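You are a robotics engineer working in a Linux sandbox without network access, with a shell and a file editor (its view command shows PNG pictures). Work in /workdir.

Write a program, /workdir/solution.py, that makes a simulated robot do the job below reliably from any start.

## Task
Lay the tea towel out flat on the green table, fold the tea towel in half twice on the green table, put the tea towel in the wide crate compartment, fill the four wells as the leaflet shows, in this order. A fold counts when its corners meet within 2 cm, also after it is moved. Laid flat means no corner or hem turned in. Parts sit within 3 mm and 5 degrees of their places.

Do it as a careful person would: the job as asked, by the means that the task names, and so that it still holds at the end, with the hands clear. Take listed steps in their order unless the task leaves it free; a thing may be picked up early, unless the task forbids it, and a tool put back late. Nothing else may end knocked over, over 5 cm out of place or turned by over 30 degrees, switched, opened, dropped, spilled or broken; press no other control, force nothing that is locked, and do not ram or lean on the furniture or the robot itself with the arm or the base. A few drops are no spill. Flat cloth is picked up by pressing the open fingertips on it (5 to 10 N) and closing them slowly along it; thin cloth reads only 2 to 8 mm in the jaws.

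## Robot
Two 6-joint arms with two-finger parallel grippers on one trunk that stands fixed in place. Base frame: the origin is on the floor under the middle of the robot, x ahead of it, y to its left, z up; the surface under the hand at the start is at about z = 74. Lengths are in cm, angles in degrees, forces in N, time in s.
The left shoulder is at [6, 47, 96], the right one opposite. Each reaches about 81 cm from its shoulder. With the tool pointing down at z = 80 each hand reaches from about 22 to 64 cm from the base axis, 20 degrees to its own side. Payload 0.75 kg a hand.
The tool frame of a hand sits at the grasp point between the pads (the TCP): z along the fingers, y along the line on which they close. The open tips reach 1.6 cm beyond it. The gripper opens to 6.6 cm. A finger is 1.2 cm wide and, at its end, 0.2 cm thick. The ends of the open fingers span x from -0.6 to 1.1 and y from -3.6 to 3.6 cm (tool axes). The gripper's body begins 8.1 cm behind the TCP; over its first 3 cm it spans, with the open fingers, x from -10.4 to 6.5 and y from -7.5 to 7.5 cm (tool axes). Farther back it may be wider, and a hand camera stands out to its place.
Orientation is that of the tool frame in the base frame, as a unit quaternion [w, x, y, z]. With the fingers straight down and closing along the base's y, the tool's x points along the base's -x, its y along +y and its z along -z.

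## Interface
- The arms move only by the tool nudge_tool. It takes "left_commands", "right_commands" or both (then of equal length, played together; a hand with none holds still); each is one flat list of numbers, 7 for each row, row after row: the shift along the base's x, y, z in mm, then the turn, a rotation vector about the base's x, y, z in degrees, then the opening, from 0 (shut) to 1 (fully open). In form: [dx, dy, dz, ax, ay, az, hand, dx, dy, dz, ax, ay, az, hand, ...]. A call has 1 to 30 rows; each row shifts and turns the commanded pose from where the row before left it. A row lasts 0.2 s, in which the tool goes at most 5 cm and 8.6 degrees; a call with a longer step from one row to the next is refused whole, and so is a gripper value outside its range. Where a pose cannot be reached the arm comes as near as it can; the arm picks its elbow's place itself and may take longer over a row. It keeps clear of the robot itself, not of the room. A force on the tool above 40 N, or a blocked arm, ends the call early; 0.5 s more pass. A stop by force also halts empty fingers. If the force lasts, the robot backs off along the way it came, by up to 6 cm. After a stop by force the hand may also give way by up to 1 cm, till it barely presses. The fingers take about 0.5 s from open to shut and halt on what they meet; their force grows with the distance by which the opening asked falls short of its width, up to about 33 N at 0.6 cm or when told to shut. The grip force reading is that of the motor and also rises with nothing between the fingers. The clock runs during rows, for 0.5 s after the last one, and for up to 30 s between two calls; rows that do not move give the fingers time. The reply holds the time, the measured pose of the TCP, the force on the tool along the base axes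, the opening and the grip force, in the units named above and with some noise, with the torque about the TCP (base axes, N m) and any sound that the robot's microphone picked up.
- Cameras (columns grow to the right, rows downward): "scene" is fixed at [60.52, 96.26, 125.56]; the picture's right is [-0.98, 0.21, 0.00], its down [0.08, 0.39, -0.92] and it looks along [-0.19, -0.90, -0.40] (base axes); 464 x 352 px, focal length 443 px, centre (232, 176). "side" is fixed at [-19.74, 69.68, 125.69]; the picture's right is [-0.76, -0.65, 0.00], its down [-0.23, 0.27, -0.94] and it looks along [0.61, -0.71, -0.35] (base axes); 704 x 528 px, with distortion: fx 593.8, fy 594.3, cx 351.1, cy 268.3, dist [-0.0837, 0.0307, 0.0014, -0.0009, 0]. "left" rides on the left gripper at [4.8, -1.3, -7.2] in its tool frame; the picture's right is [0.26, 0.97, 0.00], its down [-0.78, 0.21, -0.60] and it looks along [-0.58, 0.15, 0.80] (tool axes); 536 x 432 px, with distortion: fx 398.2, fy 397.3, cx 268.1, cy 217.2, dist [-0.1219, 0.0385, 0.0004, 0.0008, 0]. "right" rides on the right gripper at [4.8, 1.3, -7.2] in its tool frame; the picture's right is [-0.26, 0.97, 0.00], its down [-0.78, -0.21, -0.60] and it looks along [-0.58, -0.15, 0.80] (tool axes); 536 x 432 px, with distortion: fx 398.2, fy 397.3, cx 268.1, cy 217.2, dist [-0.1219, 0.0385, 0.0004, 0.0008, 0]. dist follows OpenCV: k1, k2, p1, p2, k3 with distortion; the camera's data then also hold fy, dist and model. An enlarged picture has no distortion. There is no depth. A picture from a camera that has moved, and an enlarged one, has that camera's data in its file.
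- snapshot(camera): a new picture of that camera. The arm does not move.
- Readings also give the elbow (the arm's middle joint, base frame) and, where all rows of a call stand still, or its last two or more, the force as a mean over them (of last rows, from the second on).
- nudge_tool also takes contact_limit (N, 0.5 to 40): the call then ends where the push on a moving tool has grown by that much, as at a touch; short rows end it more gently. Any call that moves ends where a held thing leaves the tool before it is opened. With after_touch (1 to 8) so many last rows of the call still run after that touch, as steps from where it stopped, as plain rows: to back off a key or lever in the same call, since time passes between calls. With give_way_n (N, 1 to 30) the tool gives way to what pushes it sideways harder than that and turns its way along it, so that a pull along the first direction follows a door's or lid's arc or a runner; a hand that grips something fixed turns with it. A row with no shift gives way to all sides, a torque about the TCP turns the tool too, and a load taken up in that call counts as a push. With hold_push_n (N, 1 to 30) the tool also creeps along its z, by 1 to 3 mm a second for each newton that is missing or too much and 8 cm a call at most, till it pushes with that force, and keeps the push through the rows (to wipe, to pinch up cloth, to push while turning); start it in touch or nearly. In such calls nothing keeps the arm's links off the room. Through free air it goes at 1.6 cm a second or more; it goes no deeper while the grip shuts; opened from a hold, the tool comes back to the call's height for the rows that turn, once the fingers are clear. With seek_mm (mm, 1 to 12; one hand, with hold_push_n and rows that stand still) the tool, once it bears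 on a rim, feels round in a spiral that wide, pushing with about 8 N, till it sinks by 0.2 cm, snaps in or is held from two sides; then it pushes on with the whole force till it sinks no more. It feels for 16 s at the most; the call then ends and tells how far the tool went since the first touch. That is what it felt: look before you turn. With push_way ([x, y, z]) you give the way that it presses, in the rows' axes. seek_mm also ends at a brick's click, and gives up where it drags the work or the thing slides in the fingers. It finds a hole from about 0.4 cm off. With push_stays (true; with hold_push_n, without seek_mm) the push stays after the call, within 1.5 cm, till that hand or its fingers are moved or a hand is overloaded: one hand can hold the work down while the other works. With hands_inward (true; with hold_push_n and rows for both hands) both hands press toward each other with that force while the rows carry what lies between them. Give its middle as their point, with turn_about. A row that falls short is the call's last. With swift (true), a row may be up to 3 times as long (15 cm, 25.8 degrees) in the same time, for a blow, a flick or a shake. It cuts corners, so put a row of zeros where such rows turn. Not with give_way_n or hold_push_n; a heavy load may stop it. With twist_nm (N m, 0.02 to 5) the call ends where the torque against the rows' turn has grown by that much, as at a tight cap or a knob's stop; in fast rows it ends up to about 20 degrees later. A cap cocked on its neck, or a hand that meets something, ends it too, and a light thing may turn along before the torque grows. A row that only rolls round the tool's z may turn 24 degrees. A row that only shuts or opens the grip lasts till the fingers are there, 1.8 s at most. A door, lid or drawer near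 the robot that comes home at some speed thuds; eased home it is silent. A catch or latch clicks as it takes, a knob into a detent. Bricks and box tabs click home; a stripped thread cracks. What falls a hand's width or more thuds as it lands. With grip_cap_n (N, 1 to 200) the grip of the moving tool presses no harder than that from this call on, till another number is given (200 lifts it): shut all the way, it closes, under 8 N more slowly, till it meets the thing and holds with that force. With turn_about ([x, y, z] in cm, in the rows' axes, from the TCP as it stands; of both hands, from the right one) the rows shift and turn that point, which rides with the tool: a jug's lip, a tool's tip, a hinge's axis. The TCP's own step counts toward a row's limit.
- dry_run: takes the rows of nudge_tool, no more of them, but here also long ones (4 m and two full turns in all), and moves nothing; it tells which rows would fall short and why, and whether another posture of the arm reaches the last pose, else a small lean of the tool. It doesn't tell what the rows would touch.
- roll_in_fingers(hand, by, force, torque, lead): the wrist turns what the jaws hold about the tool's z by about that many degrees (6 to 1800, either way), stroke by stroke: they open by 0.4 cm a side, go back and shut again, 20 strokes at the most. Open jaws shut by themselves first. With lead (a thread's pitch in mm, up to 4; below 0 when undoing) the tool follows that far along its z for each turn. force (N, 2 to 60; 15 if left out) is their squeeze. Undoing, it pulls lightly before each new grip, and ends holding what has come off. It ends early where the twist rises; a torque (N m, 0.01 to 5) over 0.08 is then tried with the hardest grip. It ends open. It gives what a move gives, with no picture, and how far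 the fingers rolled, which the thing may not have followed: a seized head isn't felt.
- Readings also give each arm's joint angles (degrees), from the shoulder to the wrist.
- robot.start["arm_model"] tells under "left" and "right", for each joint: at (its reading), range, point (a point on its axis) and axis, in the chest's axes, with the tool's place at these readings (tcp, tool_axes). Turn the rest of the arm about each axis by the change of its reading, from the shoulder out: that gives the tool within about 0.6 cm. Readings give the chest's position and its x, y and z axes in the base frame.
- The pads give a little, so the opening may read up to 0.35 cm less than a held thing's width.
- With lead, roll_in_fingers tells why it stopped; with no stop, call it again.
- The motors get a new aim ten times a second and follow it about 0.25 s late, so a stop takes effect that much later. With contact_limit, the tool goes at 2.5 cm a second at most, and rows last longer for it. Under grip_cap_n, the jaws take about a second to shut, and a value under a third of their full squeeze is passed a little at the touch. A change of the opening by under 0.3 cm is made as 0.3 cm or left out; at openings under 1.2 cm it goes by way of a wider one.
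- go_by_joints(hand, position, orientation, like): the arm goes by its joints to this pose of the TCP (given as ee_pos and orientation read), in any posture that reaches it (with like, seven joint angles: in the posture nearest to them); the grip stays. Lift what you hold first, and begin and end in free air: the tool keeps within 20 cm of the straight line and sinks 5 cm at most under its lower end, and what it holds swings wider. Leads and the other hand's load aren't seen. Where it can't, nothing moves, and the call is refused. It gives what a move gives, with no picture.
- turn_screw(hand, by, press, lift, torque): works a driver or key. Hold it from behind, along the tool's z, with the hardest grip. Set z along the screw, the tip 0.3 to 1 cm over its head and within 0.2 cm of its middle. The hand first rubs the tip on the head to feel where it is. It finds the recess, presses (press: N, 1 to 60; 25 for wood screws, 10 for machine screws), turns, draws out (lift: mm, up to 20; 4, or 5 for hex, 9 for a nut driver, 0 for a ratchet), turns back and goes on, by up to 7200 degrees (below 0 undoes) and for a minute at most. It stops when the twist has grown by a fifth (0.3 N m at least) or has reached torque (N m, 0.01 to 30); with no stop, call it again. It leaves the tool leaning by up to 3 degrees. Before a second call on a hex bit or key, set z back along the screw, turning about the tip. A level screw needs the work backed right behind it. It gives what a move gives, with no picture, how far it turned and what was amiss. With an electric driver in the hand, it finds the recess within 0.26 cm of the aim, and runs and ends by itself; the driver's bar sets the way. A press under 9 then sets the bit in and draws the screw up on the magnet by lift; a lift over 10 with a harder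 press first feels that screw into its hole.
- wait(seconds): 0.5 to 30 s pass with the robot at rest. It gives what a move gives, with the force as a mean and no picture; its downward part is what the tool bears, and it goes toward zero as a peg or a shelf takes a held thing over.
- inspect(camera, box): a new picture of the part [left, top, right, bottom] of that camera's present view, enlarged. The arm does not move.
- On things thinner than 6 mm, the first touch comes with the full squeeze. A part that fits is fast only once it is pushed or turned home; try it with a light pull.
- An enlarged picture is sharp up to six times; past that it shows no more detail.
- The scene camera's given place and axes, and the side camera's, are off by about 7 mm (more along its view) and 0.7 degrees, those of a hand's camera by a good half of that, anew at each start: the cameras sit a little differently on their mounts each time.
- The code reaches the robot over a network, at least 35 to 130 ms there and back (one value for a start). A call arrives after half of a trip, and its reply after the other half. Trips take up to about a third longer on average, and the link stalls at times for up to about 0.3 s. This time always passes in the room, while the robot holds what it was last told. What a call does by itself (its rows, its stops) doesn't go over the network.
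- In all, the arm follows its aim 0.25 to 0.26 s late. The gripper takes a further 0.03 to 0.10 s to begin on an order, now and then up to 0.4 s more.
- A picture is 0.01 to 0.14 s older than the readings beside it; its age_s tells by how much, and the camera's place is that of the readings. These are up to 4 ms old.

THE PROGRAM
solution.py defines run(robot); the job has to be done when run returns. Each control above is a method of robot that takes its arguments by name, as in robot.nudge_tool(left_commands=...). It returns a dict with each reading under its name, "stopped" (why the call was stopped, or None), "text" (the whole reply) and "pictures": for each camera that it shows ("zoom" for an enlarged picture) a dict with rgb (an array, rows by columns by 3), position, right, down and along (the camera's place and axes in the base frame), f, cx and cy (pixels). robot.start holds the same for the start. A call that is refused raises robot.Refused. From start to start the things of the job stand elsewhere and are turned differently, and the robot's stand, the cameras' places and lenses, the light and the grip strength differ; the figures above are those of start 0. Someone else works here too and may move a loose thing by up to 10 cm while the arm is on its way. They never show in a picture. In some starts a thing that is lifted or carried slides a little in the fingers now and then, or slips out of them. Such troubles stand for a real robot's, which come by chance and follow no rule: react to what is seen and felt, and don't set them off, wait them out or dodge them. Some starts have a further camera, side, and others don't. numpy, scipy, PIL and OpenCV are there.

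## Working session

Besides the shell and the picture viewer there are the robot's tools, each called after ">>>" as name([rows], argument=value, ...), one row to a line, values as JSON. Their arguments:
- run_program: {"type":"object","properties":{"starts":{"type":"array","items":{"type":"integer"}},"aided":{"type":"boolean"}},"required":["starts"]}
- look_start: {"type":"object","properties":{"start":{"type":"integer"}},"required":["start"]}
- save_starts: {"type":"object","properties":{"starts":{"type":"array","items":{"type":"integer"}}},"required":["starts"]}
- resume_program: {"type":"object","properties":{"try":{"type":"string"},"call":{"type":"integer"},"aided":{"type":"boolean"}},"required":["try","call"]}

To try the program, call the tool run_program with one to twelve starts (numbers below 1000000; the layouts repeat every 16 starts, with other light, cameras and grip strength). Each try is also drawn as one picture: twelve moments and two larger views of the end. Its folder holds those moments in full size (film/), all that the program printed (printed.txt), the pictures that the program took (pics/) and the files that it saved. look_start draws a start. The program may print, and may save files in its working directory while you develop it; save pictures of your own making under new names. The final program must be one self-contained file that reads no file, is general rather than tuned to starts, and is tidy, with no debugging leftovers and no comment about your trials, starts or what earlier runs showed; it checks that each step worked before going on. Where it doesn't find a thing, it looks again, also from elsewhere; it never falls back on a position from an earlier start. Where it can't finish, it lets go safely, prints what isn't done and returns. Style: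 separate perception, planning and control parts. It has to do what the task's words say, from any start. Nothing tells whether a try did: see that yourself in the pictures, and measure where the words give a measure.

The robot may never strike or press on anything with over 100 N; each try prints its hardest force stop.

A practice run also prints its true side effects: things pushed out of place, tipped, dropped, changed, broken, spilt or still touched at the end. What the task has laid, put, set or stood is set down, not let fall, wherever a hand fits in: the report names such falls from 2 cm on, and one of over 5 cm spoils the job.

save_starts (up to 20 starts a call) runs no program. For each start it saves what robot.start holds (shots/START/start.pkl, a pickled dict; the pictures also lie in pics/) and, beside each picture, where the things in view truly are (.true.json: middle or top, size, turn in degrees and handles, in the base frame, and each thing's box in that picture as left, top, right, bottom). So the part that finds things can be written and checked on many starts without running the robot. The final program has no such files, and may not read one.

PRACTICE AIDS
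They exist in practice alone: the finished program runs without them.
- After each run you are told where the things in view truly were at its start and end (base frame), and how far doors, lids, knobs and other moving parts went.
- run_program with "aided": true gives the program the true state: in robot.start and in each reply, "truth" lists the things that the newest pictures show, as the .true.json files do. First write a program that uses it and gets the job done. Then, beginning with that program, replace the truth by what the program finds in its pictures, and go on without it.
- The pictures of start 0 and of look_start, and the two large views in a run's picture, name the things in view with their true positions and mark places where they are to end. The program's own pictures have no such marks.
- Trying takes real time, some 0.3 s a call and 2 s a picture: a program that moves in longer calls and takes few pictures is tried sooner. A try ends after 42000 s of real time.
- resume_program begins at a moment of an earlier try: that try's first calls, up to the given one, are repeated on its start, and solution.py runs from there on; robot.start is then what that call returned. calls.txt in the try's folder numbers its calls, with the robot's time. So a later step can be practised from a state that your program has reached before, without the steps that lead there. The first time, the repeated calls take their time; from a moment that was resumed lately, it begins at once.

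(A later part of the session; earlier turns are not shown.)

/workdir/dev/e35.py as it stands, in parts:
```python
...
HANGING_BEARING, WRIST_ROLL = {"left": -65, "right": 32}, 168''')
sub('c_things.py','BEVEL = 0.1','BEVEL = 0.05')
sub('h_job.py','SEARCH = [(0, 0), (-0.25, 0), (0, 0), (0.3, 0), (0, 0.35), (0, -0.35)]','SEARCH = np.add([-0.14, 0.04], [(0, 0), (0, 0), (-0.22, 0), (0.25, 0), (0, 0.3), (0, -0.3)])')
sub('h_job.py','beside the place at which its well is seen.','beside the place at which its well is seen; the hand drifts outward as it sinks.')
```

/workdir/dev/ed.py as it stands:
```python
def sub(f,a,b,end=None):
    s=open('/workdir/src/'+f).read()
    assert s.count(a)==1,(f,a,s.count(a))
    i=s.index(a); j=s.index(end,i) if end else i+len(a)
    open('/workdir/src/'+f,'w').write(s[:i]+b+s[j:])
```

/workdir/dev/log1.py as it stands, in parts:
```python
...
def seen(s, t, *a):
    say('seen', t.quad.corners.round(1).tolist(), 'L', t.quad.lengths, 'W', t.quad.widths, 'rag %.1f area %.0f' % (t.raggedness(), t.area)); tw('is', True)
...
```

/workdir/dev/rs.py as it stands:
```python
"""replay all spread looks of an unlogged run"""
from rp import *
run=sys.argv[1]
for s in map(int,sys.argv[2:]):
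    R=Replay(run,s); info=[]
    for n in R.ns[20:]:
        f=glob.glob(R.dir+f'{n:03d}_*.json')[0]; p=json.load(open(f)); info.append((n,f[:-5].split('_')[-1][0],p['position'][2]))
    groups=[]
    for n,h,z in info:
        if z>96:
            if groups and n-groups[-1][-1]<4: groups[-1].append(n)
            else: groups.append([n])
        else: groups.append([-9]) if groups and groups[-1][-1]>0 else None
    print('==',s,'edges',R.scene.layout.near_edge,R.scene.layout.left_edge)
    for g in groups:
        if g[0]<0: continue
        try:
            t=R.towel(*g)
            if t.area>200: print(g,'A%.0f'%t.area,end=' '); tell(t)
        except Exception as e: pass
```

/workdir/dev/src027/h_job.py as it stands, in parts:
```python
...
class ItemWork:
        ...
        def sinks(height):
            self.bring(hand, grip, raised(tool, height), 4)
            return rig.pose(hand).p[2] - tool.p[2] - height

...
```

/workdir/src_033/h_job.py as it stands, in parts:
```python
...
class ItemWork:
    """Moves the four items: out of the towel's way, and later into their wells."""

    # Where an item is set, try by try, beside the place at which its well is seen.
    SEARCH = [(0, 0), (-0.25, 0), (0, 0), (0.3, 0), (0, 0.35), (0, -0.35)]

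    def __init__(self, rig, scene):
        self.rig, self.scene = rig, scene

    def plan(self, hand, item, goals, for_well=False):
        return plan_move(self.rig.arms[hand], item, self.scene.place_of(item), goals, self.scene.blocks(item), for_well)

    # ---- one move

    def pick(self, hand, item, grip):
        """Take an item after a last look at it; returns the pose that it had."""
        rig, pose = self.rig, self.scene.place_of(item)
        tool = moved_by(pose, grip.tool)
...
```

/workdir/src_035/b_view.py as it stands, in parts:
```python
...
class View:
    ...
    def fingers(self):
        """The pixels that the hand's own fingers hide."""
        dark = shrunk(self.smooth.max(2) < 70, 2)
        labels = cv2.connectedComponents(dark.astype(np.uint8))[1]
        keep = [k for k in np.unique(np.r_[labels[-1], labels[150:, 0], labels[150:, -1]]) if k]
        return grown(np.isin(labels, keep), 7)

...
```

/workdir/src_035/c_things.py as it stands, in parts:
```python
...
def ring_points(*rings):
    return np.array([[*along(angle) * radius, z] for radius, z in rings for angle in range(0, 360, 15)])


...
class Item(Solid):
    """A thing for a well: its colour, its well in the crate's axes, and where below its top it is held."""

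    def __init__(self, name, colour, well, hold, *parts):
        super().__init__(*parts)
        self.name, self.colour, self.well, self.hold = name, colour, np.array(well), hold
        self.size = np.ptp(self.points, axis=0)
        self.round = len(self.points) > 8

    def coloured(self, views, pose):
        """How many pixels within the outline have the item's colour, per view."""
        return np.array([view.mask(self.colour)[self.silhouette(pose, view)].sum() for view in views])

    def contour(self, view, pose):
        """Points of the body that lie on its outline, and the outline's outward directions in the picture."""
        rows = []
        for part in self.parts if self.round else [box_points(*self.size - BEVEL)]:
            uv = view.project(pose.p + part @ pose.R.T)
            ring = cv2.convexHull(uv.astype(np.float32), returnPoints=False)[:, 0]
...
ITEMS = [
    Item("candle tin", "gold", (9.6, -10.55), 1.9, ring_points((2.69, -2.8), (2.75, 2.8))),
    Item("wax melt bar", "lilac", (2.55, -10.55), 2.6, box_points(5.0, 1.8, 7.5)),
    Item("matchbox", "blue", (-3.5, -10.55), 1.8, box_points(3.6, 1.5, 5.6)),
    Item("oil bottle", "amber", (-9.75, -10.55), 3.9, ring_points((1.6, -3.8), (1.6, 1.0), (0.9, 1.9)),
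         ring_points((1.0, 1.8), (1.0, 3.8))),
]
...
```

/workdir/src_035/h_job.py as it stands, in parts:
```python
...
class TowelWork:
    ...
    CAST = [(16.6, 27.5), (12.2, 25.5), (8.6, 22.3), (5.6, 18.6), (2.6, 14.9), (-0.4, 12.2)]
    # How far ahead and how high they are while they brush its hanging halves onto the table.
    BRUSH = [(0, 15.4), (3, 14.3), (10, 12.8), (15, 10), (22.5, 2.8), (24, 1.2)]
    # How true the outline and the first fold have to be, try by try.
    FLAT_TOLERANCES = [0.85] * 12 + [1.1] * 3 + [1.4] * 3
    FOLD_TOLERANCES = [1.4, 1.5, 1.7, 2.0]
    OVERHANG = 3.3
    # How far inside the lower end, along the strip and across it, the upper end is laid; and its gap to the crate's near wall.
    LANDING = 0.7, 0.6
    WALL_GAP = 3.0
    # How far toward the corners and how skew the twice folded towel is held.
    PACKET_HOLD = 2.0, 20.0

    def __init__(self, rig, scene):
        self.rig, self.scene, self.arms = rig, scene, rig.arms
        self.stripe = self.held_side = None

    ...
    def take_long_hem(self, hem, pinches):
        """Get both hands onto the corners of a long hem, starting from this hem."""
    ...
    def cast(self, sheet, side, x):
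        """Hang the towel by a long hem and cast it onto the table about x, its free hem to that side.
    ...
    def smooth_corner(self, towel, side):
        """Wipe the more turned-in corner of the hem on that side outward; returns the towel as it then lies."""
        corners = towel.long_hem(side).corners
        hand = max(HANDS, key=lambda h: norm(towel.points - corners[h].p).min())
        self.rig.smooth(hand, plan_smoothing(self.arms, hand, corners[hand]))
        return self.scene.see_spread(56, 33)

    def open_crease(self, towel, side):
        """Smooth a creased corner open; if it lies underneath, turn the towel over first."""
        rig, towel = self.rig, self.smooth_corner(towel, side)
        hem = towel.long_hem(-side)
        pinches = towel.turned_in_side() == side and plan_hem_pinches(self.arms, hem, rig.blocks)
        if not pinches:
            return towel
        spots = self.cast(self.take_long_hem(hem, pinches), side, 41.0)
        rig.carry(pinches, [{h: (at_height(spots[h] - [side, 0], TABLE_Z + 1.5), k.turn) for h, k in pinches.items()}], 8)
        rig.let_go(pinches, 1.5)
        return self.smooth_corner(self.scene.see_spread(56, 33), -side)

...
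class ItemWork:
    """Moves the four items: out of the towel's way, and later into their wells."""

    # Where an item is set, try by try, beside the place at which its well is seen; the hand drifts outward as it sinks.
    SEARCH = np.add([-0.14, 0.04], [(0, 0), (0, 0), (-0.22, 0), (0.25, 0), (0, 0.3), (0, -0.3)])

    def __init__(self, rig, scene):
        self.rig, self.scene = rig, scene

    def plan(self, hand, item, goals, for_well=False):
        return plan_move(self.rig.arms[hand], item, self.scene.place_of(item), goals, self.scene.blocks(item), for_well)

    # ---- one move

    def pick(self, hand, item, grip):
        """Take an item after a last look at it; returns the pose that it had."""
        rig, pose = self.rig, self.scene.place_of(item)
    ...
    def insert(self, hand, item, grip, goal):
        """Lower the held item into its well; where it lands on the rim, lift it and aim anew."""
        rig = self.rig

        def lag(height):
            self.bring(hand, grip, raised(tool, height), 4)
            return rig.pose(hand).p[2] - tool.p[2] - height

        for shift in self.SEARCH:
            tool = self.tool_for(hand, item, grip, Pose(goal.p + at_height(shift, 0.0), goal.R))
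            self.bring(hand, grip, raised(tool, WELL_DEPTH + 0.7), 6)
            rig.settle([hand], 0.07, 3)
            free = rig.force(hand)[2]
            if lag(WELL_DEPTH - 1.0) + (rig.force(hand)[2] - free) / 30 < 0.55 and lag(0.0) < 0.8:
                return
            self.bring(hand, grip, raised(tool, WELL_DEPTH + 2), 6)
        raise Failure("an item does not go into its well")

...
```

```bash
cd /workdir/dev; cat > /tmp/e1.py <<'E'
from ed import sub
sub('h_job.py','''    # Where an item is set, try by try, beside the place at which its well is seen; the hand drifts outward as it sinks.
    SEARCH = np.add([-0.14, 0.04], [(0, 0), (0, 0), (-0.22, 0), (0.25, 0), (0, 0.3), (0, -0.3)])

    def __init__(self, rig, scene):
        self.rig, self.scene = rig, scene
''','''    # Where an item is set, try by try, beside the place at which its well is seen.
    SEARCH = [(0, 0), (0, 0), (-0.22, 0), (0.25, 0), (0, 0.3), (0, -0.3)]

    def __init__(self, rig, scene):
        self.rig, self.scene = rig, scene
        self.aims = {item: itertools.cycle(np.add(self.SEARCH, item.lead)) for item in ITEMS}
''')
sub('h_job.py','''        for shift in self.SEARCH:
''','''        for shift in itertools.islice(self.aims[item], item.tries):
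''')
sub('c_things.py','''    """A thing for a well: its colour, its well in the crate's axes, and where below its top it is held."""

    def __init__(self, name, colour, well, hold, *parts):
        super().__init__(*parts)
        self.name, self.colour, self.well, self.hold = name, colour, np.array(well), hold
''','''    """A thing for a well: its colour, its well in the crate's axes, and where below its top it is held.

    The lead makes up for its drift as it is lowered; after so many tries on the rim it has turned in the fingers.
    """

    def __init__(self, name, colour, well, hold, *parts, lead=(-0.14, 0.04), tries=3):
        super().__init__(*parts)
        self.name, self.colour, self.well, self.hold = name, colour, np.array(well), hold
        self.lead, self.tries = lead, tries
''')
sub('c_things.py','''         ring_points((1.0, 1.8), (1.0, 3.8))),''','''         ring_points((1.0, 1.8), (1.0, 3.8)), lead=(0.0, 0.0), tries=1),''')
sub('h_job.py','LANDING = 0.7, 0.6','LANDING = 1.0, 0.6')
sub('h_job.py','self.stripe = self.held_side = None','self.stripe = self.held_side = self.smoothed_side = None')
sub('h_job.py','''        """Smooth a creased corner open; if it lies underneath, turn the towel over first."""
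        rig, towel = self.rig, self.smooth_corner(towel, side)
''','''        """Smooth a creased corner open; if that does not help, it lies underneath and the towel is turned over first."""
        rig, smoothed, self.smoothed_side = self.rig, self.smoothed_side, None
        if side != smoothed:
            towel, self.smoothed_side = self.smooth_corner(towel, side), side
''')
sub('h_job.py','''        spots = self.cast(self.take_long_hem(hem, pinches), side, 41.0)
''','''        self.smoothed_side = None
        spots = self.cast(self.take_long_hem(hem, pinches), side, 41.0)
''')
E
PYTHONPATH=. python3 /tmp/e1.py; ./build.sh; ls ../shots | tail -15 | tr '\n' ' '; export OMP_NUM_THREADS=1 OPENBLAS_NUM_THREADS=1; (timeout 500 python3 rs.py 035 207 208 210 213 214 215 > /tmp/rs_a.txt 2>&1 &) ; timeout 500 python3 rs.py 035 204 205 206 209 211 212 > /tmp/rs_b.txt 2>&1; wc -l /tmp/rs_?.txt
```

```text
203 205 206 207 209 211 212 214 3 4 5 6 7 8 9   0 /tmp/rs_a.txt
  7 /tmp/rs_b.txt
  7 total
```

>>> save_starts(starts=[204,208,210,213,215])

```text
shots/204: start.pkl, pics/000_scene.true.json, pics/000_right.true.json, pics/000_left.true.json, pics/000_side.true.json
shots/208: start.pkl, pics/000_scene.true.json, pics/000_right.true.json, pics/000_left.true.json, pics/000_side.true.json
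shots/210: start.pkl, pics/000_scene.true.json, pics/000_right.true.json, pics/000_left.true.json, pics/000_side.true.json
shots/213: start.pkl, pics/000_scene.true.json, pics/000_right.true.json, pics/000_left.true.json, pics/000_side.true.json
shots/215: start.pkl, pics/000_scene.true.json, pics/000_right.true.json, pics/000_left.true.json, pics/000_side.true.json
```

```bash
cat /tmp/rs_b.txt | tail -3; pkill -f rs.py
```

```text
    s.dir=f'/workdir/runs/{run}_start{start}/pics/'; s.start=pickle.load(open(f'/workdir/shots/{start}/start.pkl','rb'))
                                                                         ~~~~^^^^^^^^^^^^^^^^^^^^^^^^^^^^^^^^^^^^^^^^^^
FileNotFoundError: [Errno 2] No such file or directory: '/workdir/shots/204/start.pkl'
```

```bash
cd /workdir/dev; export OMP_NUM_THREADS=1 OPENBLAS_NUM_THREADS=1; (timeout 500 python3 -u rs.py 035 207 208 210 213 214 215 > /tmp/rs_a.txt 2>&1 &) ; timeout 500 python3 -u rs.py 035 204 211 209 212 206 205 > /tmp/rs_b.txt 2>&1; sleep 5; wc -l /tmp/rs_?.txt; cat /tmp/rs_a.txt /tmp/rs_b.txt | python3 -c "
import sys,re
for l in sys.stdin:
    if l.startswith('=='): print(l.strip()[:60]); continue
    m=re.match(r'(\[.*?\]) A(\d+) quad (\[\[.*\]\]) L (\[.*?\]) W (\[.*?\]) gaps (\[.*?\]) rag (\S+)',l)
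    if m and float(m[7])<2.2: print(m[1],m[2],'L',m[4],'W',m[5],'g',m[6],'r',m[7], m[3] if float(m[2])<500 else '')
"
```

```text
   88 /tmp/rs_a.txt
  114 /tmp/rs_b.txt
  202 total
== 207 edges 21.0 45.89999999999856
[153, 154, 156, 157, 160] 1430 L [45.82 44.55] W [30.83 30.99] g [0.45 0.23 0.18 0.41] r 0.56 
[176, 177, 179] 739 L [45.36 46.06] W [15.69 15.87] g [0.41 0.26 0.08 0.3 ] r 1.09 
[189, 190, 192] 672 L [42.31 42.47] W [15.6  15.72] g [0.44 0.2  1.03 0.12] r 1.03 
[201, 202, 204] 673 L [42.33 42.47] W [15.53 15.78] g [0.35 0.27 1.05 0.16] r 1.05 
[213, 214, 216] 673 L [42.32 42.47] W [15.58 15.84] g [0.45 0.27 1.04 0.19] r 1.04 
[225, 226, 228] 663 L [41.49 41.74] W [15.58 15.81] g [0.47 0.22 0.88 0.16] r 0.88 
[248, 250] 378 L [22.98 23.11] W [15.97 16.1 ] g [0.29 0.43 0.33 0.24] r 0.43 [[31.1, 11.6], [47.1, 12.3], [45.9, 35.3], [29.8, 34.7]]
[260, 263] 377 L [23.03 22.69] W [16.17 15.85] g [0.32 0.36 0.22 0.22] r 0.41 [[29.0, 6.8], [44.6, 2.4], [50.3, 24.7], [35.0, 28.7]]
[270, 272] 300 L [18.43 18.25] W [16.24 16.01] g [0.36 0.48 0.17 0.17] r 0.48 [[30.0, 26.1], [46.3, 25.9], [46.1, 44.3], [30.1, 44.3]]
[306, 308] 398 L [17.32 17.32] W [24.42 24.42] g [1.46 0.58 0.57 0.85] r 1.46 [[29.9, -0.7], [54.3, -2.1], [55.3, 15.2], [30.9, 16.6]]
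== 208 edges 19.8 45.29999999999856
[156, 157, 160, 161, 163] 1442 L [45.84 44.92] W [31.31 31.69] g [1.57 0.26 0.32 0.25] r 1.57 
[182, 183, 185, 186, 189] 1440 L [45.42 45.56] W [31.2 31.5] g [1.29 0.21 0.15 0.32] r 1.29 
[226, 227, 229, 230, 232] 1443 L [45.82 45.13] W [31.44 31.85] g [0.27 0.19 0.28 0.16] r 0.35 
[248, 249, 251] 745 L [45.1  45.92] W [16.1  16.15] g [0.3  0.11 0.15 0.38] r 0.84 
[260, 261] 682 L [41.47 41.28] W [16.54 16.06] g [0.26 0.54 0.66 0.11] r 0.69 
[272] 520 L [31.5  31.72] W [16.54 17.15] g [0.19 0.78 0.02 1.81] r 1.81 
[280, 282] 375 L [22.95 23.  ] W [16.02 16.36] g [0.29 0.05 0.52 0.34] r 0.52 [[30.4, 12.1], [46.4, 12.1], [46.1, 35.0], [29.7, 35.0]]
[291, 293] 372 L [22.93 22.77] W [16.38 15.84] g [0.42 0.52 0.28 0.11] r 0.52 [[29.0, 7.3], [44.6, 2.2], [50.9, 24.2], [35.8, 29.0]]
[301, 303] 302 L [18.79 18.23] W [16.37 15.81] g [0.39 0.57 0.16 0.07] r 0.57 [[29.9, 25.5], [46.3, 25.0], [46.2, 43.8], [30.4, 43.8]]
[338, 340] 400 L [17.49 17.49] W [24.8 24.8] g [1.53 0.79 0.93 0.78] r 1.53 [[30.2, -0.2], [54.9, -2.2], [56.3, 15.3], [31.5, 17.2]]
== 210 edges 20.4 55.79999999999856
[170, 171, 173, 174] 1443 L [45.78 45.37] W [31.46 31.15] g [0.23 0.27 0.38 0.16] r 0.38 
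[191, 192, 194] 747 L [45.21 45.87] W [16.48 15.81] g [0.24 0.19 0.2  0.12] r 0.96 
[204, 205, 207, 209] 670 L [41.7  41.88] W [15.89 15.9 ] g [0.44 0.2  0.84 0.28] r 0.84 
[219, 220, 222, 225] 670 L [41.76 41.85] W [15.88 15.91] g [0.41 0.21 0.86 0.29] r 0.86 
[233, 234, 237] 666 L [40.74 41.2 ] W [15.88 15.89] g [0.38 0.15 0.35 0.16] r 0.49 
[248] 621 L [36.16 37.16] W [17.12 17.88] g [0.47 0.88 0.17 0.5 ] r 1.88 
[256, 258, 261] 374 L [22.6  22.97] W [16.57 15.95] g [0.53 0.25 0.21 0.29] r 0.53 [[30.9, 17.3], [47.5, 17.9], [46.2, 40.5], [30.3, 40.3]]
[271, 273, 275] 376 L [22.76 22.71] W [16.33 16.4 ] g [0.36 0.42 0.47 0.12] r 0.47 [[29.5, 17.7], [45.2, 13.2], [51.0, 35.3], [35.2, 39.7]]
[283, 286] 302 L [18.45 18.27] W [16.18 16.28] g [0.26 0.35 0.11 0.1 ] r 0.35 [[29.9, 36.0], [46.1, 35.8], [46.1, 54.2], [29.8, 54.3]]
[321, 323] 404 L [17.58 17.58] W [24.41 24.41] g [0.92 0.58 1.1  1.06] r 1.10 [[30.9, -0.1], [55.3, -1.2], [56.0, 16.4], [31.6, 17.4]]
== 213 edges 20.7 55.79999999999856
[135, 136, 139, 140] 1427 L [45.35 45.42] W [31.6  31.09] g [0.33 0.14 0.24 0.64] r 0.64 
[157, 158, 160] 734 L [45.32 46.5 ] W [15.9  15.77] g [0.56 0.46 0.44 0.59] r 0.63 
[168, 169, 172] 675 L [42.16 42.41] W [16.33 15.66] g [0.41 0.31 1.04 0.14] r 1.04 
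[181, 182, 184] 661 L [41.21 41.3 ] W [16.35 15.74] g [0.42 0.15 0.84 0.18] r 0.84 
[195] 601 L [36.15 37.15] W [16.81 17.47] g [0.39 0.99 0.08 1.51] r 1.53 
[203, 205] 377 L [22.83 23.17] W [16.46 16.02] g [0.52 0.27 0.24 0.16] r 0.52 [[30.9, 17.0], [47.4, 17.9], [45.9, 40.7], [29.9, 40.2]]
[215, 217] 378 L [22.92 22.7 ] W [16.44 16.29] g [0.26 0.36 0.55 0.27] r 0.55 [[28.8, 17.2], [44.5, 12.5], [50.2, 34.7], [34.5, 39.1]]
[226, 228] 296 L [18.11 18.07] W [16.31 16.31] g [0.28 0.39 0.13 0.51] r 0.51 [[29.6, 36.6], [45.9, 36.1], [46.4, 54.2], [30.1, 54.7]]
[262, 264] 401 L [17.54 17.54] W [24.5 24.5] g [1.34 0.57 0.92 0.99] r 1.34 [[30.6, -0.3], [55.0, -1.3], [55.8, 16.2], [31.3, 17.2]]
== 214 edges 20.1 45.29999999999856
[168, 169, 172, 173] 1415 L [45.87 43.65] W [31.4  31.02] g [0.33 0.35 0.36 0.24] r 0.36 
[194, 195, 197, 198, 201] 1449 L [45.77 45.44] W [31.55 31.34] g [0.19 0.28 0.35 0.21] r 0.35 
[215, 216, 218] 742 L [45.1  45.68] W [16.22 16.19] g [0.18 0.26 0.15 0.22] r 0.85 
[227, 228] 678 L [41.45 41.29] W [16.59 16.09] g [0.21 1.5  0.43 0.14] r 1.50 
[238, 239, 241] 668 L [41.29 41.27] W [16.06 16.05] g [0.24 0.29 0.28 0.18] r 0.40 
[249, 250] 676 L [41.52 41.25] W [16.59 16.02] g [0.2  1.46 0.52 0.12] r 1.46 
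[262] 525 L [31.11 31.28] W [16.5  17.14] g [0.16 0.82 0.11 0.19] r 0.82 
[270, 272] 373 L [22.81 22.75] W [16.15 16.36] g [0.11 0.3  0.47 0.24] r 0.47 [[30.2, 12.2], [46.4, 12.4], [45.7, 35.2], [29.4, 35.0]]
[281, 283, 285] 364 L [22.44 22.49] W [16.25 15.93] g [0.36 0.47 0.21 0.26] r 0.47 [[28.4, 7.6], [43.9, 2.7], [50.0, 24.3], [34.9, 29.2]]
[294, 296] 291 L [18.17 17.64] W [16.42 15.94] g [0.43 0.52 0.22 0.18] r 0.52 [[29.8, 26.1], [46.3, 25.6], [46.2, 43.8], [30.2, 43.8]]
[330, 332] 390 L [16.98 16.98] W [24.76 24.76] g [1.55 0.5  1.19 1.63] r 1.63 [[28.4, 0.1], [53.1, -1.9], [54.5, 15.1], [29.8, 17.1]]
== 215 edges 19.8 45.89999999999856
[181, 182, 184, 185] 1429 L [45.54 44.9 ] W [31.23 31.48] g [0.26 0.23 0.38 0.45] r 0.45 
[203, 204, 206] 741 L [45.06 46.2 ] W [15.82 16.11] g [0.48 0.07 0.15 0.42] r 1.45 
[214, 215, 217] 662 L [41.7  41.74] W [15.31 16.1 ] g [0.43 0.34 0.44 0.21] r 0.44 
[225, 226, 228] 655 L [40.96 41.11] W [15.41 16.09] g [0.49 0.13 0.22 0.16] r 0.49 
[240] 524 L [32.09 32.45] W [16.1  16.86] g [0.46 0.81 0.13 0.96] r 0.96 
[248, 250] 369 L [22.74 22.8 ] W [15.69 16.14] g [0.41 0.18 0.44 0.27] r 0.44 [[30.1, 12.2], [45.8, 12.2], [45.8, 35.0], [29.7, 35.1]]
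[260, 262] 368 L [22.81 22.68] W [16.15 15.56] g [0.3  0.38 0.43 0.2 ] r 0.43 [[29.0, 8.3], [44.3, 3.2], [50.5, 25.1], [35.7, 29.9]]
[270, 272] 295 L [18.52 18.05] W [16.07 15.76] g [0.39 0.46 0.09 0.24] r 0.46 [[30.0, 26.3], [46.0, 25.8], [45.9, 44.3], [30.1, 44.3]]
[308, 310] 390 L [17.15 17.15] W [24.03 24.03] g [1.33 0.62 0.83 0.57] r 1.33 [[30.3, -0.7], [54.3, -1.6], [54.9, 15.5], [30.9, 16.4]]
== 204 edges 20.1 45.29999999999856
[167, 168, 170, 171, 174] 1398 L [44.66 45.48] W [30.6  30.29] g [0.3  0.22 0.14 0.3 ] r 0.42 
[191, 192, 194] 735 L [45.25 45.83] W [15.97 15.95] g [0.24 0.19 0.22 0.09] r 0.95 
[202, 203, 205] 667 L [41.62 41.66] W [16.08 15.8 ] g [0.2  0.32 0.64 0.19] r 0.64 
[215, 216, 218] 659 L [41.12 41.1 ] W [16.11 15.77] g [0.25 0.28 0.58 0.11] r 0.58 
[238, 241] 370 L [22.6  22.81] W [16.43 15.82] g [0.32 0.19 0.27 0.42] r 0.42 [[30.3, 11.5], [46.7, 11.9], [45.6, 34.5], [29.8, 34.3]]
[250, 252] 370 L [22.77 22.45] W [16.08 16.24] g [0.29 0.42 0.35 0.16] r 0.42 [[28.8, 7.6], [44.0, 2.4], [51.0, 24.1], [35.5, 29.1]]
[259, 262] 298 L [18.3  18.19] W [16.17 15.9 ] g [0.46 0.35 0.05 0.13] r 0.46 [[30.0, 25.6], [46.2, 25.4], [46.1, 43.8], [30.2, 43.8]]
[298, 300] 392 L [17.19 17.19] W [24.31 24.31] g [0.83 0.57 1.18 1.31] r 1.31 [[30.6, 0.2], [54.9, -1.4], [56.0, 15.8], [31.7, 17.3]]
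== 211 edges 19.8 56.09999999999856
[178, 179, 181, 183] 1250 L [39.03 41.45] W [31.84 29.77] g [0.41 0.37 0.6  0.19] r 0.83 
[245, 246, 248, 249] 1403 L [44.97 44.25] W [31.45 29.95] g [0.46 0.06 0.53 0.09] r 0.82 
[269, 270, 272, 273] 1427 L [45.87 44.63] W [31.36 30.96] g [0.31 0.38 0.3  0.04] r 0.39 
[289, 290] 732 L [45.02 45.75] W [16.16 15.63] g [0.55 0.29 0.14 0.15] r 1.02 
[300, 301, 303] 665 L [41.44 41.63] W [16.16 15.21] g [0.62 0.02 0.68 0.16] r 0.92 
[311, 312, 314] 656 L [40.91 40.84] W [16.29 15.24] g [0.51 0.59 0.68 0.09] r 0.68 
[326] 627 L [36.83 37.96] W [16.76 17.94] g [0.72 0.84 0.13 1.26] r 1.26 
[333, 335] 380 L [22.7  23.58] W [16.48 16.08] g [1.07 0.07 0.25 0.61] r 1.07 [[29.4, 17.4], [45.9, 17.5], [45.8, 40.2], [29.8, 41.0]]
[344, 346] 380 L [23.51 22.67] W [16.22 16.57] g [0.29 0.62 1.15 0.08] r 1.15 [[28.7, 18.5], [44.0, 12.9], [51.3, 35.3], [35.5, 40.2]]
[354, 356] 300 L [18.33 18.  ] W [16.06 16.77] g [0.28 0.44 0.11 0.11] r 0.44 [[30.0, 36.6], [46.1, 36.2], [46.8, 54.5], [30.0, 54.6]]
[390, 392] 411 L [17.54 17.54] W [24.57 24.57] g [1.27 0.65 1.14 0.9 ] r 1.27 [[30.6, 0.1], [55.1, -2.0], [56.6, 15.5], [32.1, 17.6]]
== 209 edges 20.1 40.499999999998565
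[149, 150, 152, 153, 156, 158] 1439 L [45.19 45.6 ] W [31.49 30.79] g [0.2  0.29 0.25 0.8 ] r 0.80 
[181, 182, 184, 185, 187, 190] 1440 L [45.78 45.42] W [31.05 31.18] g [0.34 0.55 0.36 0.51] r 0.55 
[206, 207, 209] 748 L [45.54 45.77] W [16.26 16.07] g [0.23 0.16 0.16 0.53] r 0.56 
[217, 218, 220] 679 L [41.57 41.45] W [16.45 16.26] g [0.27 0.07 0.55 0.26] r 0.55 
[240, 242] 373 L [22.83 22.73] W [16.3 16.1] g [0.2  0.21 0.47 0.32] r 0.47 [[30.2, 12.6], [46.5, 12.9], [45.6, 35.7], [29.5, 35.3]]
[251, 253] 372 L [22.63 22.78] W [16.42 15.75] g [0.23 0.56 0.28 0.13] r 0.56 [[29.2, 3.2], [45.0, -1.5], [50.6, 20.4], [35.6, 25.0]]
[262, 264] 295 L [18.13 17.77] W [16.27 16.15] g [0.37 0.49 0.14 0.12] r 0.49 [[29.7, 21.2], [46.0, 20.8], [46.0, 39.0], [29.8, 39.0]]
[299, 301] 389 L [17.07 17.07] W [23.74 23.74] g [1.14 0.56 0.42 0.41] r 1.14 [[31.4, -2.0], [55.1, -3.4], [56.1, 13.6], [32.4, 15.0]]
== 212 edges 20.1 46.499999999998565
[167, 168, 171, 172] 1428 L [45.48 44.68] W [31.21 31.23] g [0.13 0.09 0.29 0.18] r 0.47 
[189, 190, 192] 737 L [45.2  45.88] W [15.68 16.45] g [0.4  0.19 0.3  0.25] r 1.19 
[200, 201, 203] 665 L [41.15 41.6 ] W [15.43 15.93] g [0.38 0.17 0.27 0.15] r 0.87 
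[215] 553 L [32.47 33.05] W [16.19 17.24] g [0.42 0.64 0.1  0.56] r 0.64 
[223, 225] 374 L [22.84 22.97] W [15.84 16.45] g [0.35 0.22 0.55 0.26] r 0.55 [[30.2, 11.9], [46.0, 12.3], [45.5, 35.1], [29.1, 34.9]]
[237, 239] 371 L [22.81 22.77] W [16.34 15.84] g [0.47 0.48 0.31 0.22] r 0.48 [[28.4, 8.3], [43.9, 3.1], [50.4, 25.0], [35.3, 30.0]]
[247, 250] 299 L [18.64 18.08] W [16.28 15.97] g [0.41 0.61 0.35 0.11] r 0.61 [[29.7, 26.9], [45.9, 26.3], [46.1, 44.9], [30.2, 45.0]]
== 206 edges 19.8 35.69999999999857
[285, 286, 288, 289, 291, 294] 1431 L [44.54 46.09] W [31.57 31.27] g [0.28 0.28 0.26 0.43] r 0.52 
[308, 309, 311, 313, 314, 316] 724 L [44.63 47.4 ] W [16.48 15.72] g [1.42 0.11 0.31 1.33] r 1.42 
[378, 379, 381, 382, 384, 386] 1427 L [44.63 46.01] W [31.51 30.93] g [0.3  0.31 1.12 0.41] r 1.12 
[405, 406, 408, 409, 411] 1431 L [45.62 45.93] W [31.74 30.72] g [0.12 0.3  0.7  0.34] r 0.70 
[427, 428, 430, 432, 433, 435] 725 L [45.23 47.33] W [16.34 15.44] g [0.93 0.15 0.13 1.83] r 1.83 
[551, 552, 554, 555, 557] 1422 L [45.61 45.48] W [31.37 31.16] g [0.29 0.44 0.81 0.34] r 0.81 
[573, 574, 576, 578, 579, 581, 583] 723 L [45.13 46.97] W [16.08 15.67] g [0.93 0.23 0.11 1.86] r 1.86 
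[639, 640, 642, 643, 645] 1424 L [45.62 45.59] W [31.64 30.67] g [0.37 0.38 0.8  0.44] r 0.80 
[661, 662, 664] 740 L [45.49 46.56] W [16.15 15.95] g [0.87 0.28 0.15 0.58] r 0.87 
[673, 674, 676] 657 L [41.27 41.58] W [15.73 15.86] g [0.84 0.39 0.48 0.1 ] r 0.84 
[695, 697] 358 L [22.13 22.32] W [16.14 16.06] g [0.68 0.29 1.33 0.14] r 1.33 [[30.5, 11.8], [46.6, 12.7], [45.6, 34.8], [29.6, 34.1]]
[707, 709] 364 L [22.84 22.78] W [16.25 15.42] g [0.47 0.68 0.36 0.16] r 0.68 [[29.1, 2.4], [44.9, -1.7], [50.1, 20.5], [35.2, 24.4]]
[716, 718] 291 L [18.21 18.16] W [16.11 15.61] g [0.4  0.59 0.1  0.17] r 0.59 [[29.9, 16.0], [46.0, 15.9], [45.6, 34.1], [30.0, 34.2]]
[753, 755] 389 L [16.69 16.69] W [24.01 24.01] g [0.76 0.56 1.2  0.47] r 1.20 [[30.7, -6.6], [54.6, -8.7], [56.1, 7.9], [32.2, 10.0]]
== 205 edges 25.2 40.79999999999856
[209, 210, 212, 213, 216] 1367 L [45.88 45.2 ] W [30.99 27.99] g [0.29 0.42 0.97 0.18] r 1.13 
[458, 459, 461, 462, 464] 1334 L [43.42 46.1 ] W [31.39 27.71] g [0.19 0.39 1.97 0.31] r 1.97 
[563, 564, 566, 567, 569] 1150 L [45.75 43.41] W [27.32 25.35] g [0.26 0.25 0.27 0.66] r 2.10 
[590, 591, 593, 594, 596] 1438 L [45.67 45.59] W [31.46 31.04] g [0.35 0.13 0.08 0.47] r 0.59 
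[612, 613] 741 L [45.17 46.09] W [15.88 15.43] g [0.2  0.06 0.12 0.21] r 1.00 
[622, 623] 671 L [41.9  41.77] W [16.   15.73] g [0.1  0.25 1.16 0.16] r 1.16 
[642, 644] 372 L [22.95 22.81] W [15.91 16.06] g [0.11 0.38 0.29 0.31] r 0.38 [[30.6, 11.9], [46.5, 12.5], [45.3, 35.4], [29.2, 34.7]]
[654, 656] 374 L [23.07 23.04] W [15.93 16.27] g [0.19 0.48 0.36 0.4 ] r 0.48 [[39.5, 2.8], [53.3, 10.9], [41.4, 30.7], [27.4, 22.4]]
[666, 668] 377 L [22.84 22.92] W [16.33 16.16] g [0.27 0.43 0.13 0.27] r 0.43 [[33.8, 0.0], [50.1, -0.6], [50.3, 22.3], [34.2, 23.0]]
[676, 678] 294 L [18.19 17.81] W [16.05 16.17] g [0.27 0.29 0.26 0.14] r 0.30 [[30.2, 21.4], [46.3, 21.2], [46.3, 39.4], [30.1, 39.2]]
[708, 710] 373 L [17.31 17.31] W [23.96 23.96] g [1.95 0.39 0.53 1.91] r 1.95 [[31.0, -2.2], [54.9, -3.6], [56.0, 13.7], [32.0, 15.1]]
```

>>> save_starts(starts=[192,193,194,195,196,197,198,199,200,201,202])

```text
shots/192: start.pkl, pics/000_scene.true.json, pics/000_right.true.json, pics/000_left.true.json, pics/000_side.true.json
shots/193: start.pkl, pics/000_scene.true.json, pics/000_right.true.json, pics/000_left.true.json, pics/000_side.true.json
shots/194: start.pkl, pics/000_scene.true.json, pics/000_right.true.json, pics/000_left.true.json, pics/000_side.true.json
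shots/195: start.pkl, pics/000_scene.true.json, pics/000_right.true.json, pics/000_left.true.json, pics/000_side.true.json
shots/196: start.pkl, pics/000_scene.true.json, pics/000_right.true.json, pics/000_left.true.json, pics/000_side.true.json
shots/197: start.pkl, pics/000_scene.true.json, pics/000_right.true.json, pics/000_left.true.json, pics/000_side.true.json
shots/198: start.pkl, pics/000_scene.true.json, pics/000_right.true.json, pics/000_left.true.json, pics/000_side.true.json
shots/199: start.pkl, pics/000_scene.true.json, pics/000_right.true.json, pics/000_left.true.json, pics/000_side.true.json
shots/200: start.pkl, pics/000_scene.true.json, pics/000_right.true.json, pics/000_left.true.json, pics/000_side.true.json
shots/201: start.pkl, pics/000_scene.true.json, pics/000_right.true.json, pics/000_left.true.json, pics/000_side.true.json
shots/202: start.pkl, pics/000_scene.true.json, pics/000_right.true.json, pics/000_left.true.json, pics/000_side.true.json
```

```bash
cd /workdir; ls runs/033_start192 runs/028_start190; cat dev/gaps.py; cat /tmp/c.txt | head -30 | cut -c1-220
```

```text
runs/028_start190:
cal.pkl
calls.txt
dev.txt
film
film.png
log.pkl
pics
printed.txt
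solution.py

runs/033_start192:
calls.txt
film
film.png
pics
printed.txt
solution.py
import sys,numpy as np,itertools
for s,C in eval(open('/tmp/c.txt').read()).items():
    C=np.array(C); print(s,{f'{i}{j}':round(float(np.linalg.norm(C[i]-C[j])),2) for i,j in itertools.combinations(range(4),2)})
{204:[[30.9, -48.7, 75.1], [31.2, -49.0, 75.1], [30.4, -49.4, 74.8], [31.1, -48.7, 74.6]],
205:[[35.5, -53.0, 75.2], [36.1, -53.0, 75.4], [34.5, -52.5, 74.7], [35.5, -53.4, 74.6]],
206:[[30.6, -57.2, 76.0], [31.0, -58.0, 74.9], [30.1, -57.9, 74.6], [32.0, -56.0, 74.6]],
207:[[30.7, -47.6, 75.7], [31.7, -48.1, 75.8], [29.7, -48.1, 74.7], [29.9, -47.8, 74.6]],
208:[[30.8, -47.6, 75.7], [31.0, -47.9, 75.7], [30.4, -48.1, 74.9], [30.5, -47.5, 74.6]],
209:[[30.9, -52.3, 75.7], [30.9, -52.9, 75.2], [30.7, -52.7, 74.6], [30.5, -52.5, 74.6]],
210:[[31.0, -38.0, 75.6], [31.2, -38.3, 75.3], [30.9, -38.9, 74.9], [30.9, -38.4, 74.6]],
211:[[30.9, -38.5, 75.7], [31.6, -38.3, 74.7], [30.3, -36.2, 75.4], [30.6, -37.4, 75.3]],
212:[[29.1, -46.8, 75.2], [29.4, -47.8, 75.1], [28.4, -47.4, 74.9], [28.7, -47.3, 74.6]],
213:[[31.3, -38.4, 75.1], [31.9, -38.8, 75.0], [30.9, -38.3, 75.0], [31.6, -38.8, 74.6]],
214:[[29.1, -47.3, 75.1], [29.0, -48.0, 74.9], [28.4, -48.0, 74.8], [28.6, -47.2, 74.6]],
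215:[[30.2, -48.2, 75.2], [30.8, -48.8, 75.0], [29.7, -48.6, 74.6], [29.7, -47.8, 74.6]]}
```

```bash
cd /workdir/dev; export OMP_NUM_THREADS=1 OPENBLAS_NUM_THREADS=1; (timeout 500 python3 -u rs.py 033 192 193 194 195 196 197 > /tmp/rs_c.txt 2>&1 &) ; timeout 500 python3 -u rs.py 033 198 199 200 201 202 203 > /tmp/rs_d.txt 2>&1; sleep 15; cat /tmp/rs_c.txt /tmp/rs_d.txt | python3 -c "
import sys,re
k=0
for l in sys.stdin:
    if l.startswith('=='): print(l.strip()[:8]); k=0; continue
    m=re.match(r'(\[.*?\]) A(\d+) quad (\[\[.*\]\]) L (\[.*?\]) W (\[.*?\]) gaps (\[.*?\]) rag (\S+)',l)
    if m and float(m[7])<3.2 and (320<float(m[2])<420 and k<2 or float(m[2])>1350 and float(m[7])<1.0): print(m[1],m[2],'L',m[4],'W',m[5],'g',m[6],'r',m[7]); k+=float(m[2])<420
"; cat ../runs/033_start*/printed.txt | cut -c1-150
```

```text
== 192 e
[135, 136, 138, 139, 142] 1399 L [45.05 44.94] W [29.22 31.02] g [0.95 0.21 0.09 0.35] r 0.95
[164, 165, 167, 168, 170] 1437 L [45.6  44.55] W [31.15 31.25] g [0.13 0.23 0.27 0.19] r 0.37
[221, 223] 378 L [23.28 23.23] W [15.93 16.39] g [0.48 0.14 0.41 0.32] r 0.48
[233, 235] 375 L [22.94 23.05] W [16.5  15.89] g [0.33 0.37 0.57 0.13] r 0.57
== 193 e
[208, 209, 212, 213, 215] 1450 L [45.84 45.77] W [31.17 31.22] g [0.18 0.61 0.26 0.18] r 0.61
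[265, 267] 375 L [22.8  22.82] W [16.03 16.23] g [0.36 0.11 0.33 0.23] r 0.36
[276, 278] 373 L [22.83 22.86] W [16.51 15.81] g [0.31 0.49 0.42 0.21] r 0.49
== 194 e
[220, 221, 223, 224] 1455 L [45.28 45.68] W [31.74 31.45] g [0.69 0.06 0.14 0.25] r 0.69
[274, 276] 378 L [23.02 22.97] W [16.42 16.12] g [0.69 0.15 0.35 0.3 ] r 0.69
[286, 288] 376 L [23.09 23.01] W [16.34 15.79] g [0.4  0.48 0.06 0.05] r 0.48
== 195 e
[172, 173, 175, 176] 1426 L [45.7 44.7] W [31.1  31.31] g [0.27 0.48 0.26 0.08] r 0.48
[228, 230] 371 L [22.91 22.71] W [16.05 16.08] g [0.23 0.32 0.31 0.26] r 0.32
[239, 241] 373 L [22.74 22.94] W [16.36 15.79] g [0.32 0.48 0.3  0.28] r 0.48
== 196 e
[143, 144, 146, 147, 150] 1399 L [45.4  45.17] W [31.41 29.12] g [0.25 0.04 0.94 0.5 ] r 0.94
[173, 174, 177, 178, 180] 1437 L [45.77 45.9 ] W [30.73 31.63] g [0.2  0.19 0.3  0.51] r 0.51
[228, 230] 372 L [22.94 22.75] W [16.28 16.07] g [0.22 0.18 0.33 0.4 ] r 0.40
[240, 242, 245] 368 L [22.69 22.9 ] W [16.14 15.96] g [0.4  0.46 0.37 0.2 ] r 0.46
== 197 e
[157, 158, 160, 161] 1447 L [45.6  45.68] W [31.35 31.33] g [0.2  0.15 0.33 0.13] r 0.33
[212, 214] 378 L [23.05 22.98] W [16.57 16.12] g [0.28 0.36 0.34 0.39] r 0.39
[223, 225] 375 L [22.7  22.77] W [16.42 16.2 ] g [0.29 0.48 0.19 0.21] r 0.48
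== 198 e
[387, 390] 376 L [22.78 22.96] W [16.14 16.26] g [0.31 0.17 0.49 0.18] r 0.49
[400, 402, 404] 364 L [22.8 22.7] W [16.11 15.42] g [0.44 0.36 0.27 0.09] r 0.44
== 199 e
[184, 185, 187, 188, 190] 1423 L [45.73 44.93] W [31.53 31.39] g [0.28 0.35 0.43 0.25] r 0.49
[242, 244] 378 L [22.83 22.84] W [16.47 16.1 ] g [0.2  0.24 0.31 0.28] r 0.31
[253, 255] 376 L [22.85 22.87] W [16.26 16.31] g [0.48 0.39 0.32 0.32] r 0.48
== 200 e
[165, 166, 168, 169, 172] 1421 L [45.88 44.44] W [31.   31.07] g [0.39 0.37 0.57 0.32] r 0.57
[216, 218] 372 L [22.78 22.83] W [16.13 16.11] g [0.32 0.29 0.34 0.24] r 0.34
[229] 375 L [22.9  22.68] W [16.37 15.85] g [0.32 0.46 0.28 0.43] r 0.46
== 201 e
[180, 181, 183, 184, 186] 1445 L [45.87 44.96] W [31.43 31.36] g [0.2  0.28 0.32 0.18] r 0.41
[240, 242] 370 L [22.87 22.9 ] W [16.26 16.22] g [0.29 0.28 0.32 0.32] r 0.37
[252, 254, 256] 370 L [22.72 22.78] W [16.38 16.03] g [0.37 0.39 0.26 0.27] r 0.39
== 202 e
[165, 166, 169, 170, 172] 1437 L [45.63 45.12] W [31.08 30.98] g [0.34 0.22 0.23 0.18] r 0.39
[248, 250] 376 L [22.86 22.95] W [16.18 16.5 ] g [0.35 0.25 1.01 0.47] r 1.01
[259, 261] 369 L [22.88 22.95] W [16.28 16.03] g [0.43 0.57 0.5  0.18] r 0.57
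== 203 e
[441, 442, 444, 445, 447] 1421 L [45.16 44.99] W [31.32 31.45] g [0.3  0.54 0.26 0.13] r 0.54
[494, 497] 377 L [22.75 23.34] W [15.96 16.16] g [0.79 0.25 0.29 0.06] r 0.79
[507, 509, 511] 372 L [23.34 22.68] W [16.1  15.79] g [0.32 0.12 0.81 0.12] r 0.81
Stopped: the matchbox is not in sight. Not done: put the matchbox in its well, put the oil bottle in its well.
Stopped: there is no way to move the matchbox. Not done: put the matchbox in its well, put the oil bottle in its well.
Stopped: the matchbox is not in sight. Not done: put the matchbox in its well, put the oil bottle in its well.
Stopped: the candle tin is not in sight. Not done: put the candle tin in its well, put the wax melt bar in its well, put the matchbox in its well, put
Stopped: the wax melt bar is not in sight. Not done: put the wax melt bar in its well, put the matchbox in its well, put the oil bottle in its well.
Stopped: the matchbox is not in sight. Not done: put the matchbox in its well, put the oil bottle in its well.
```

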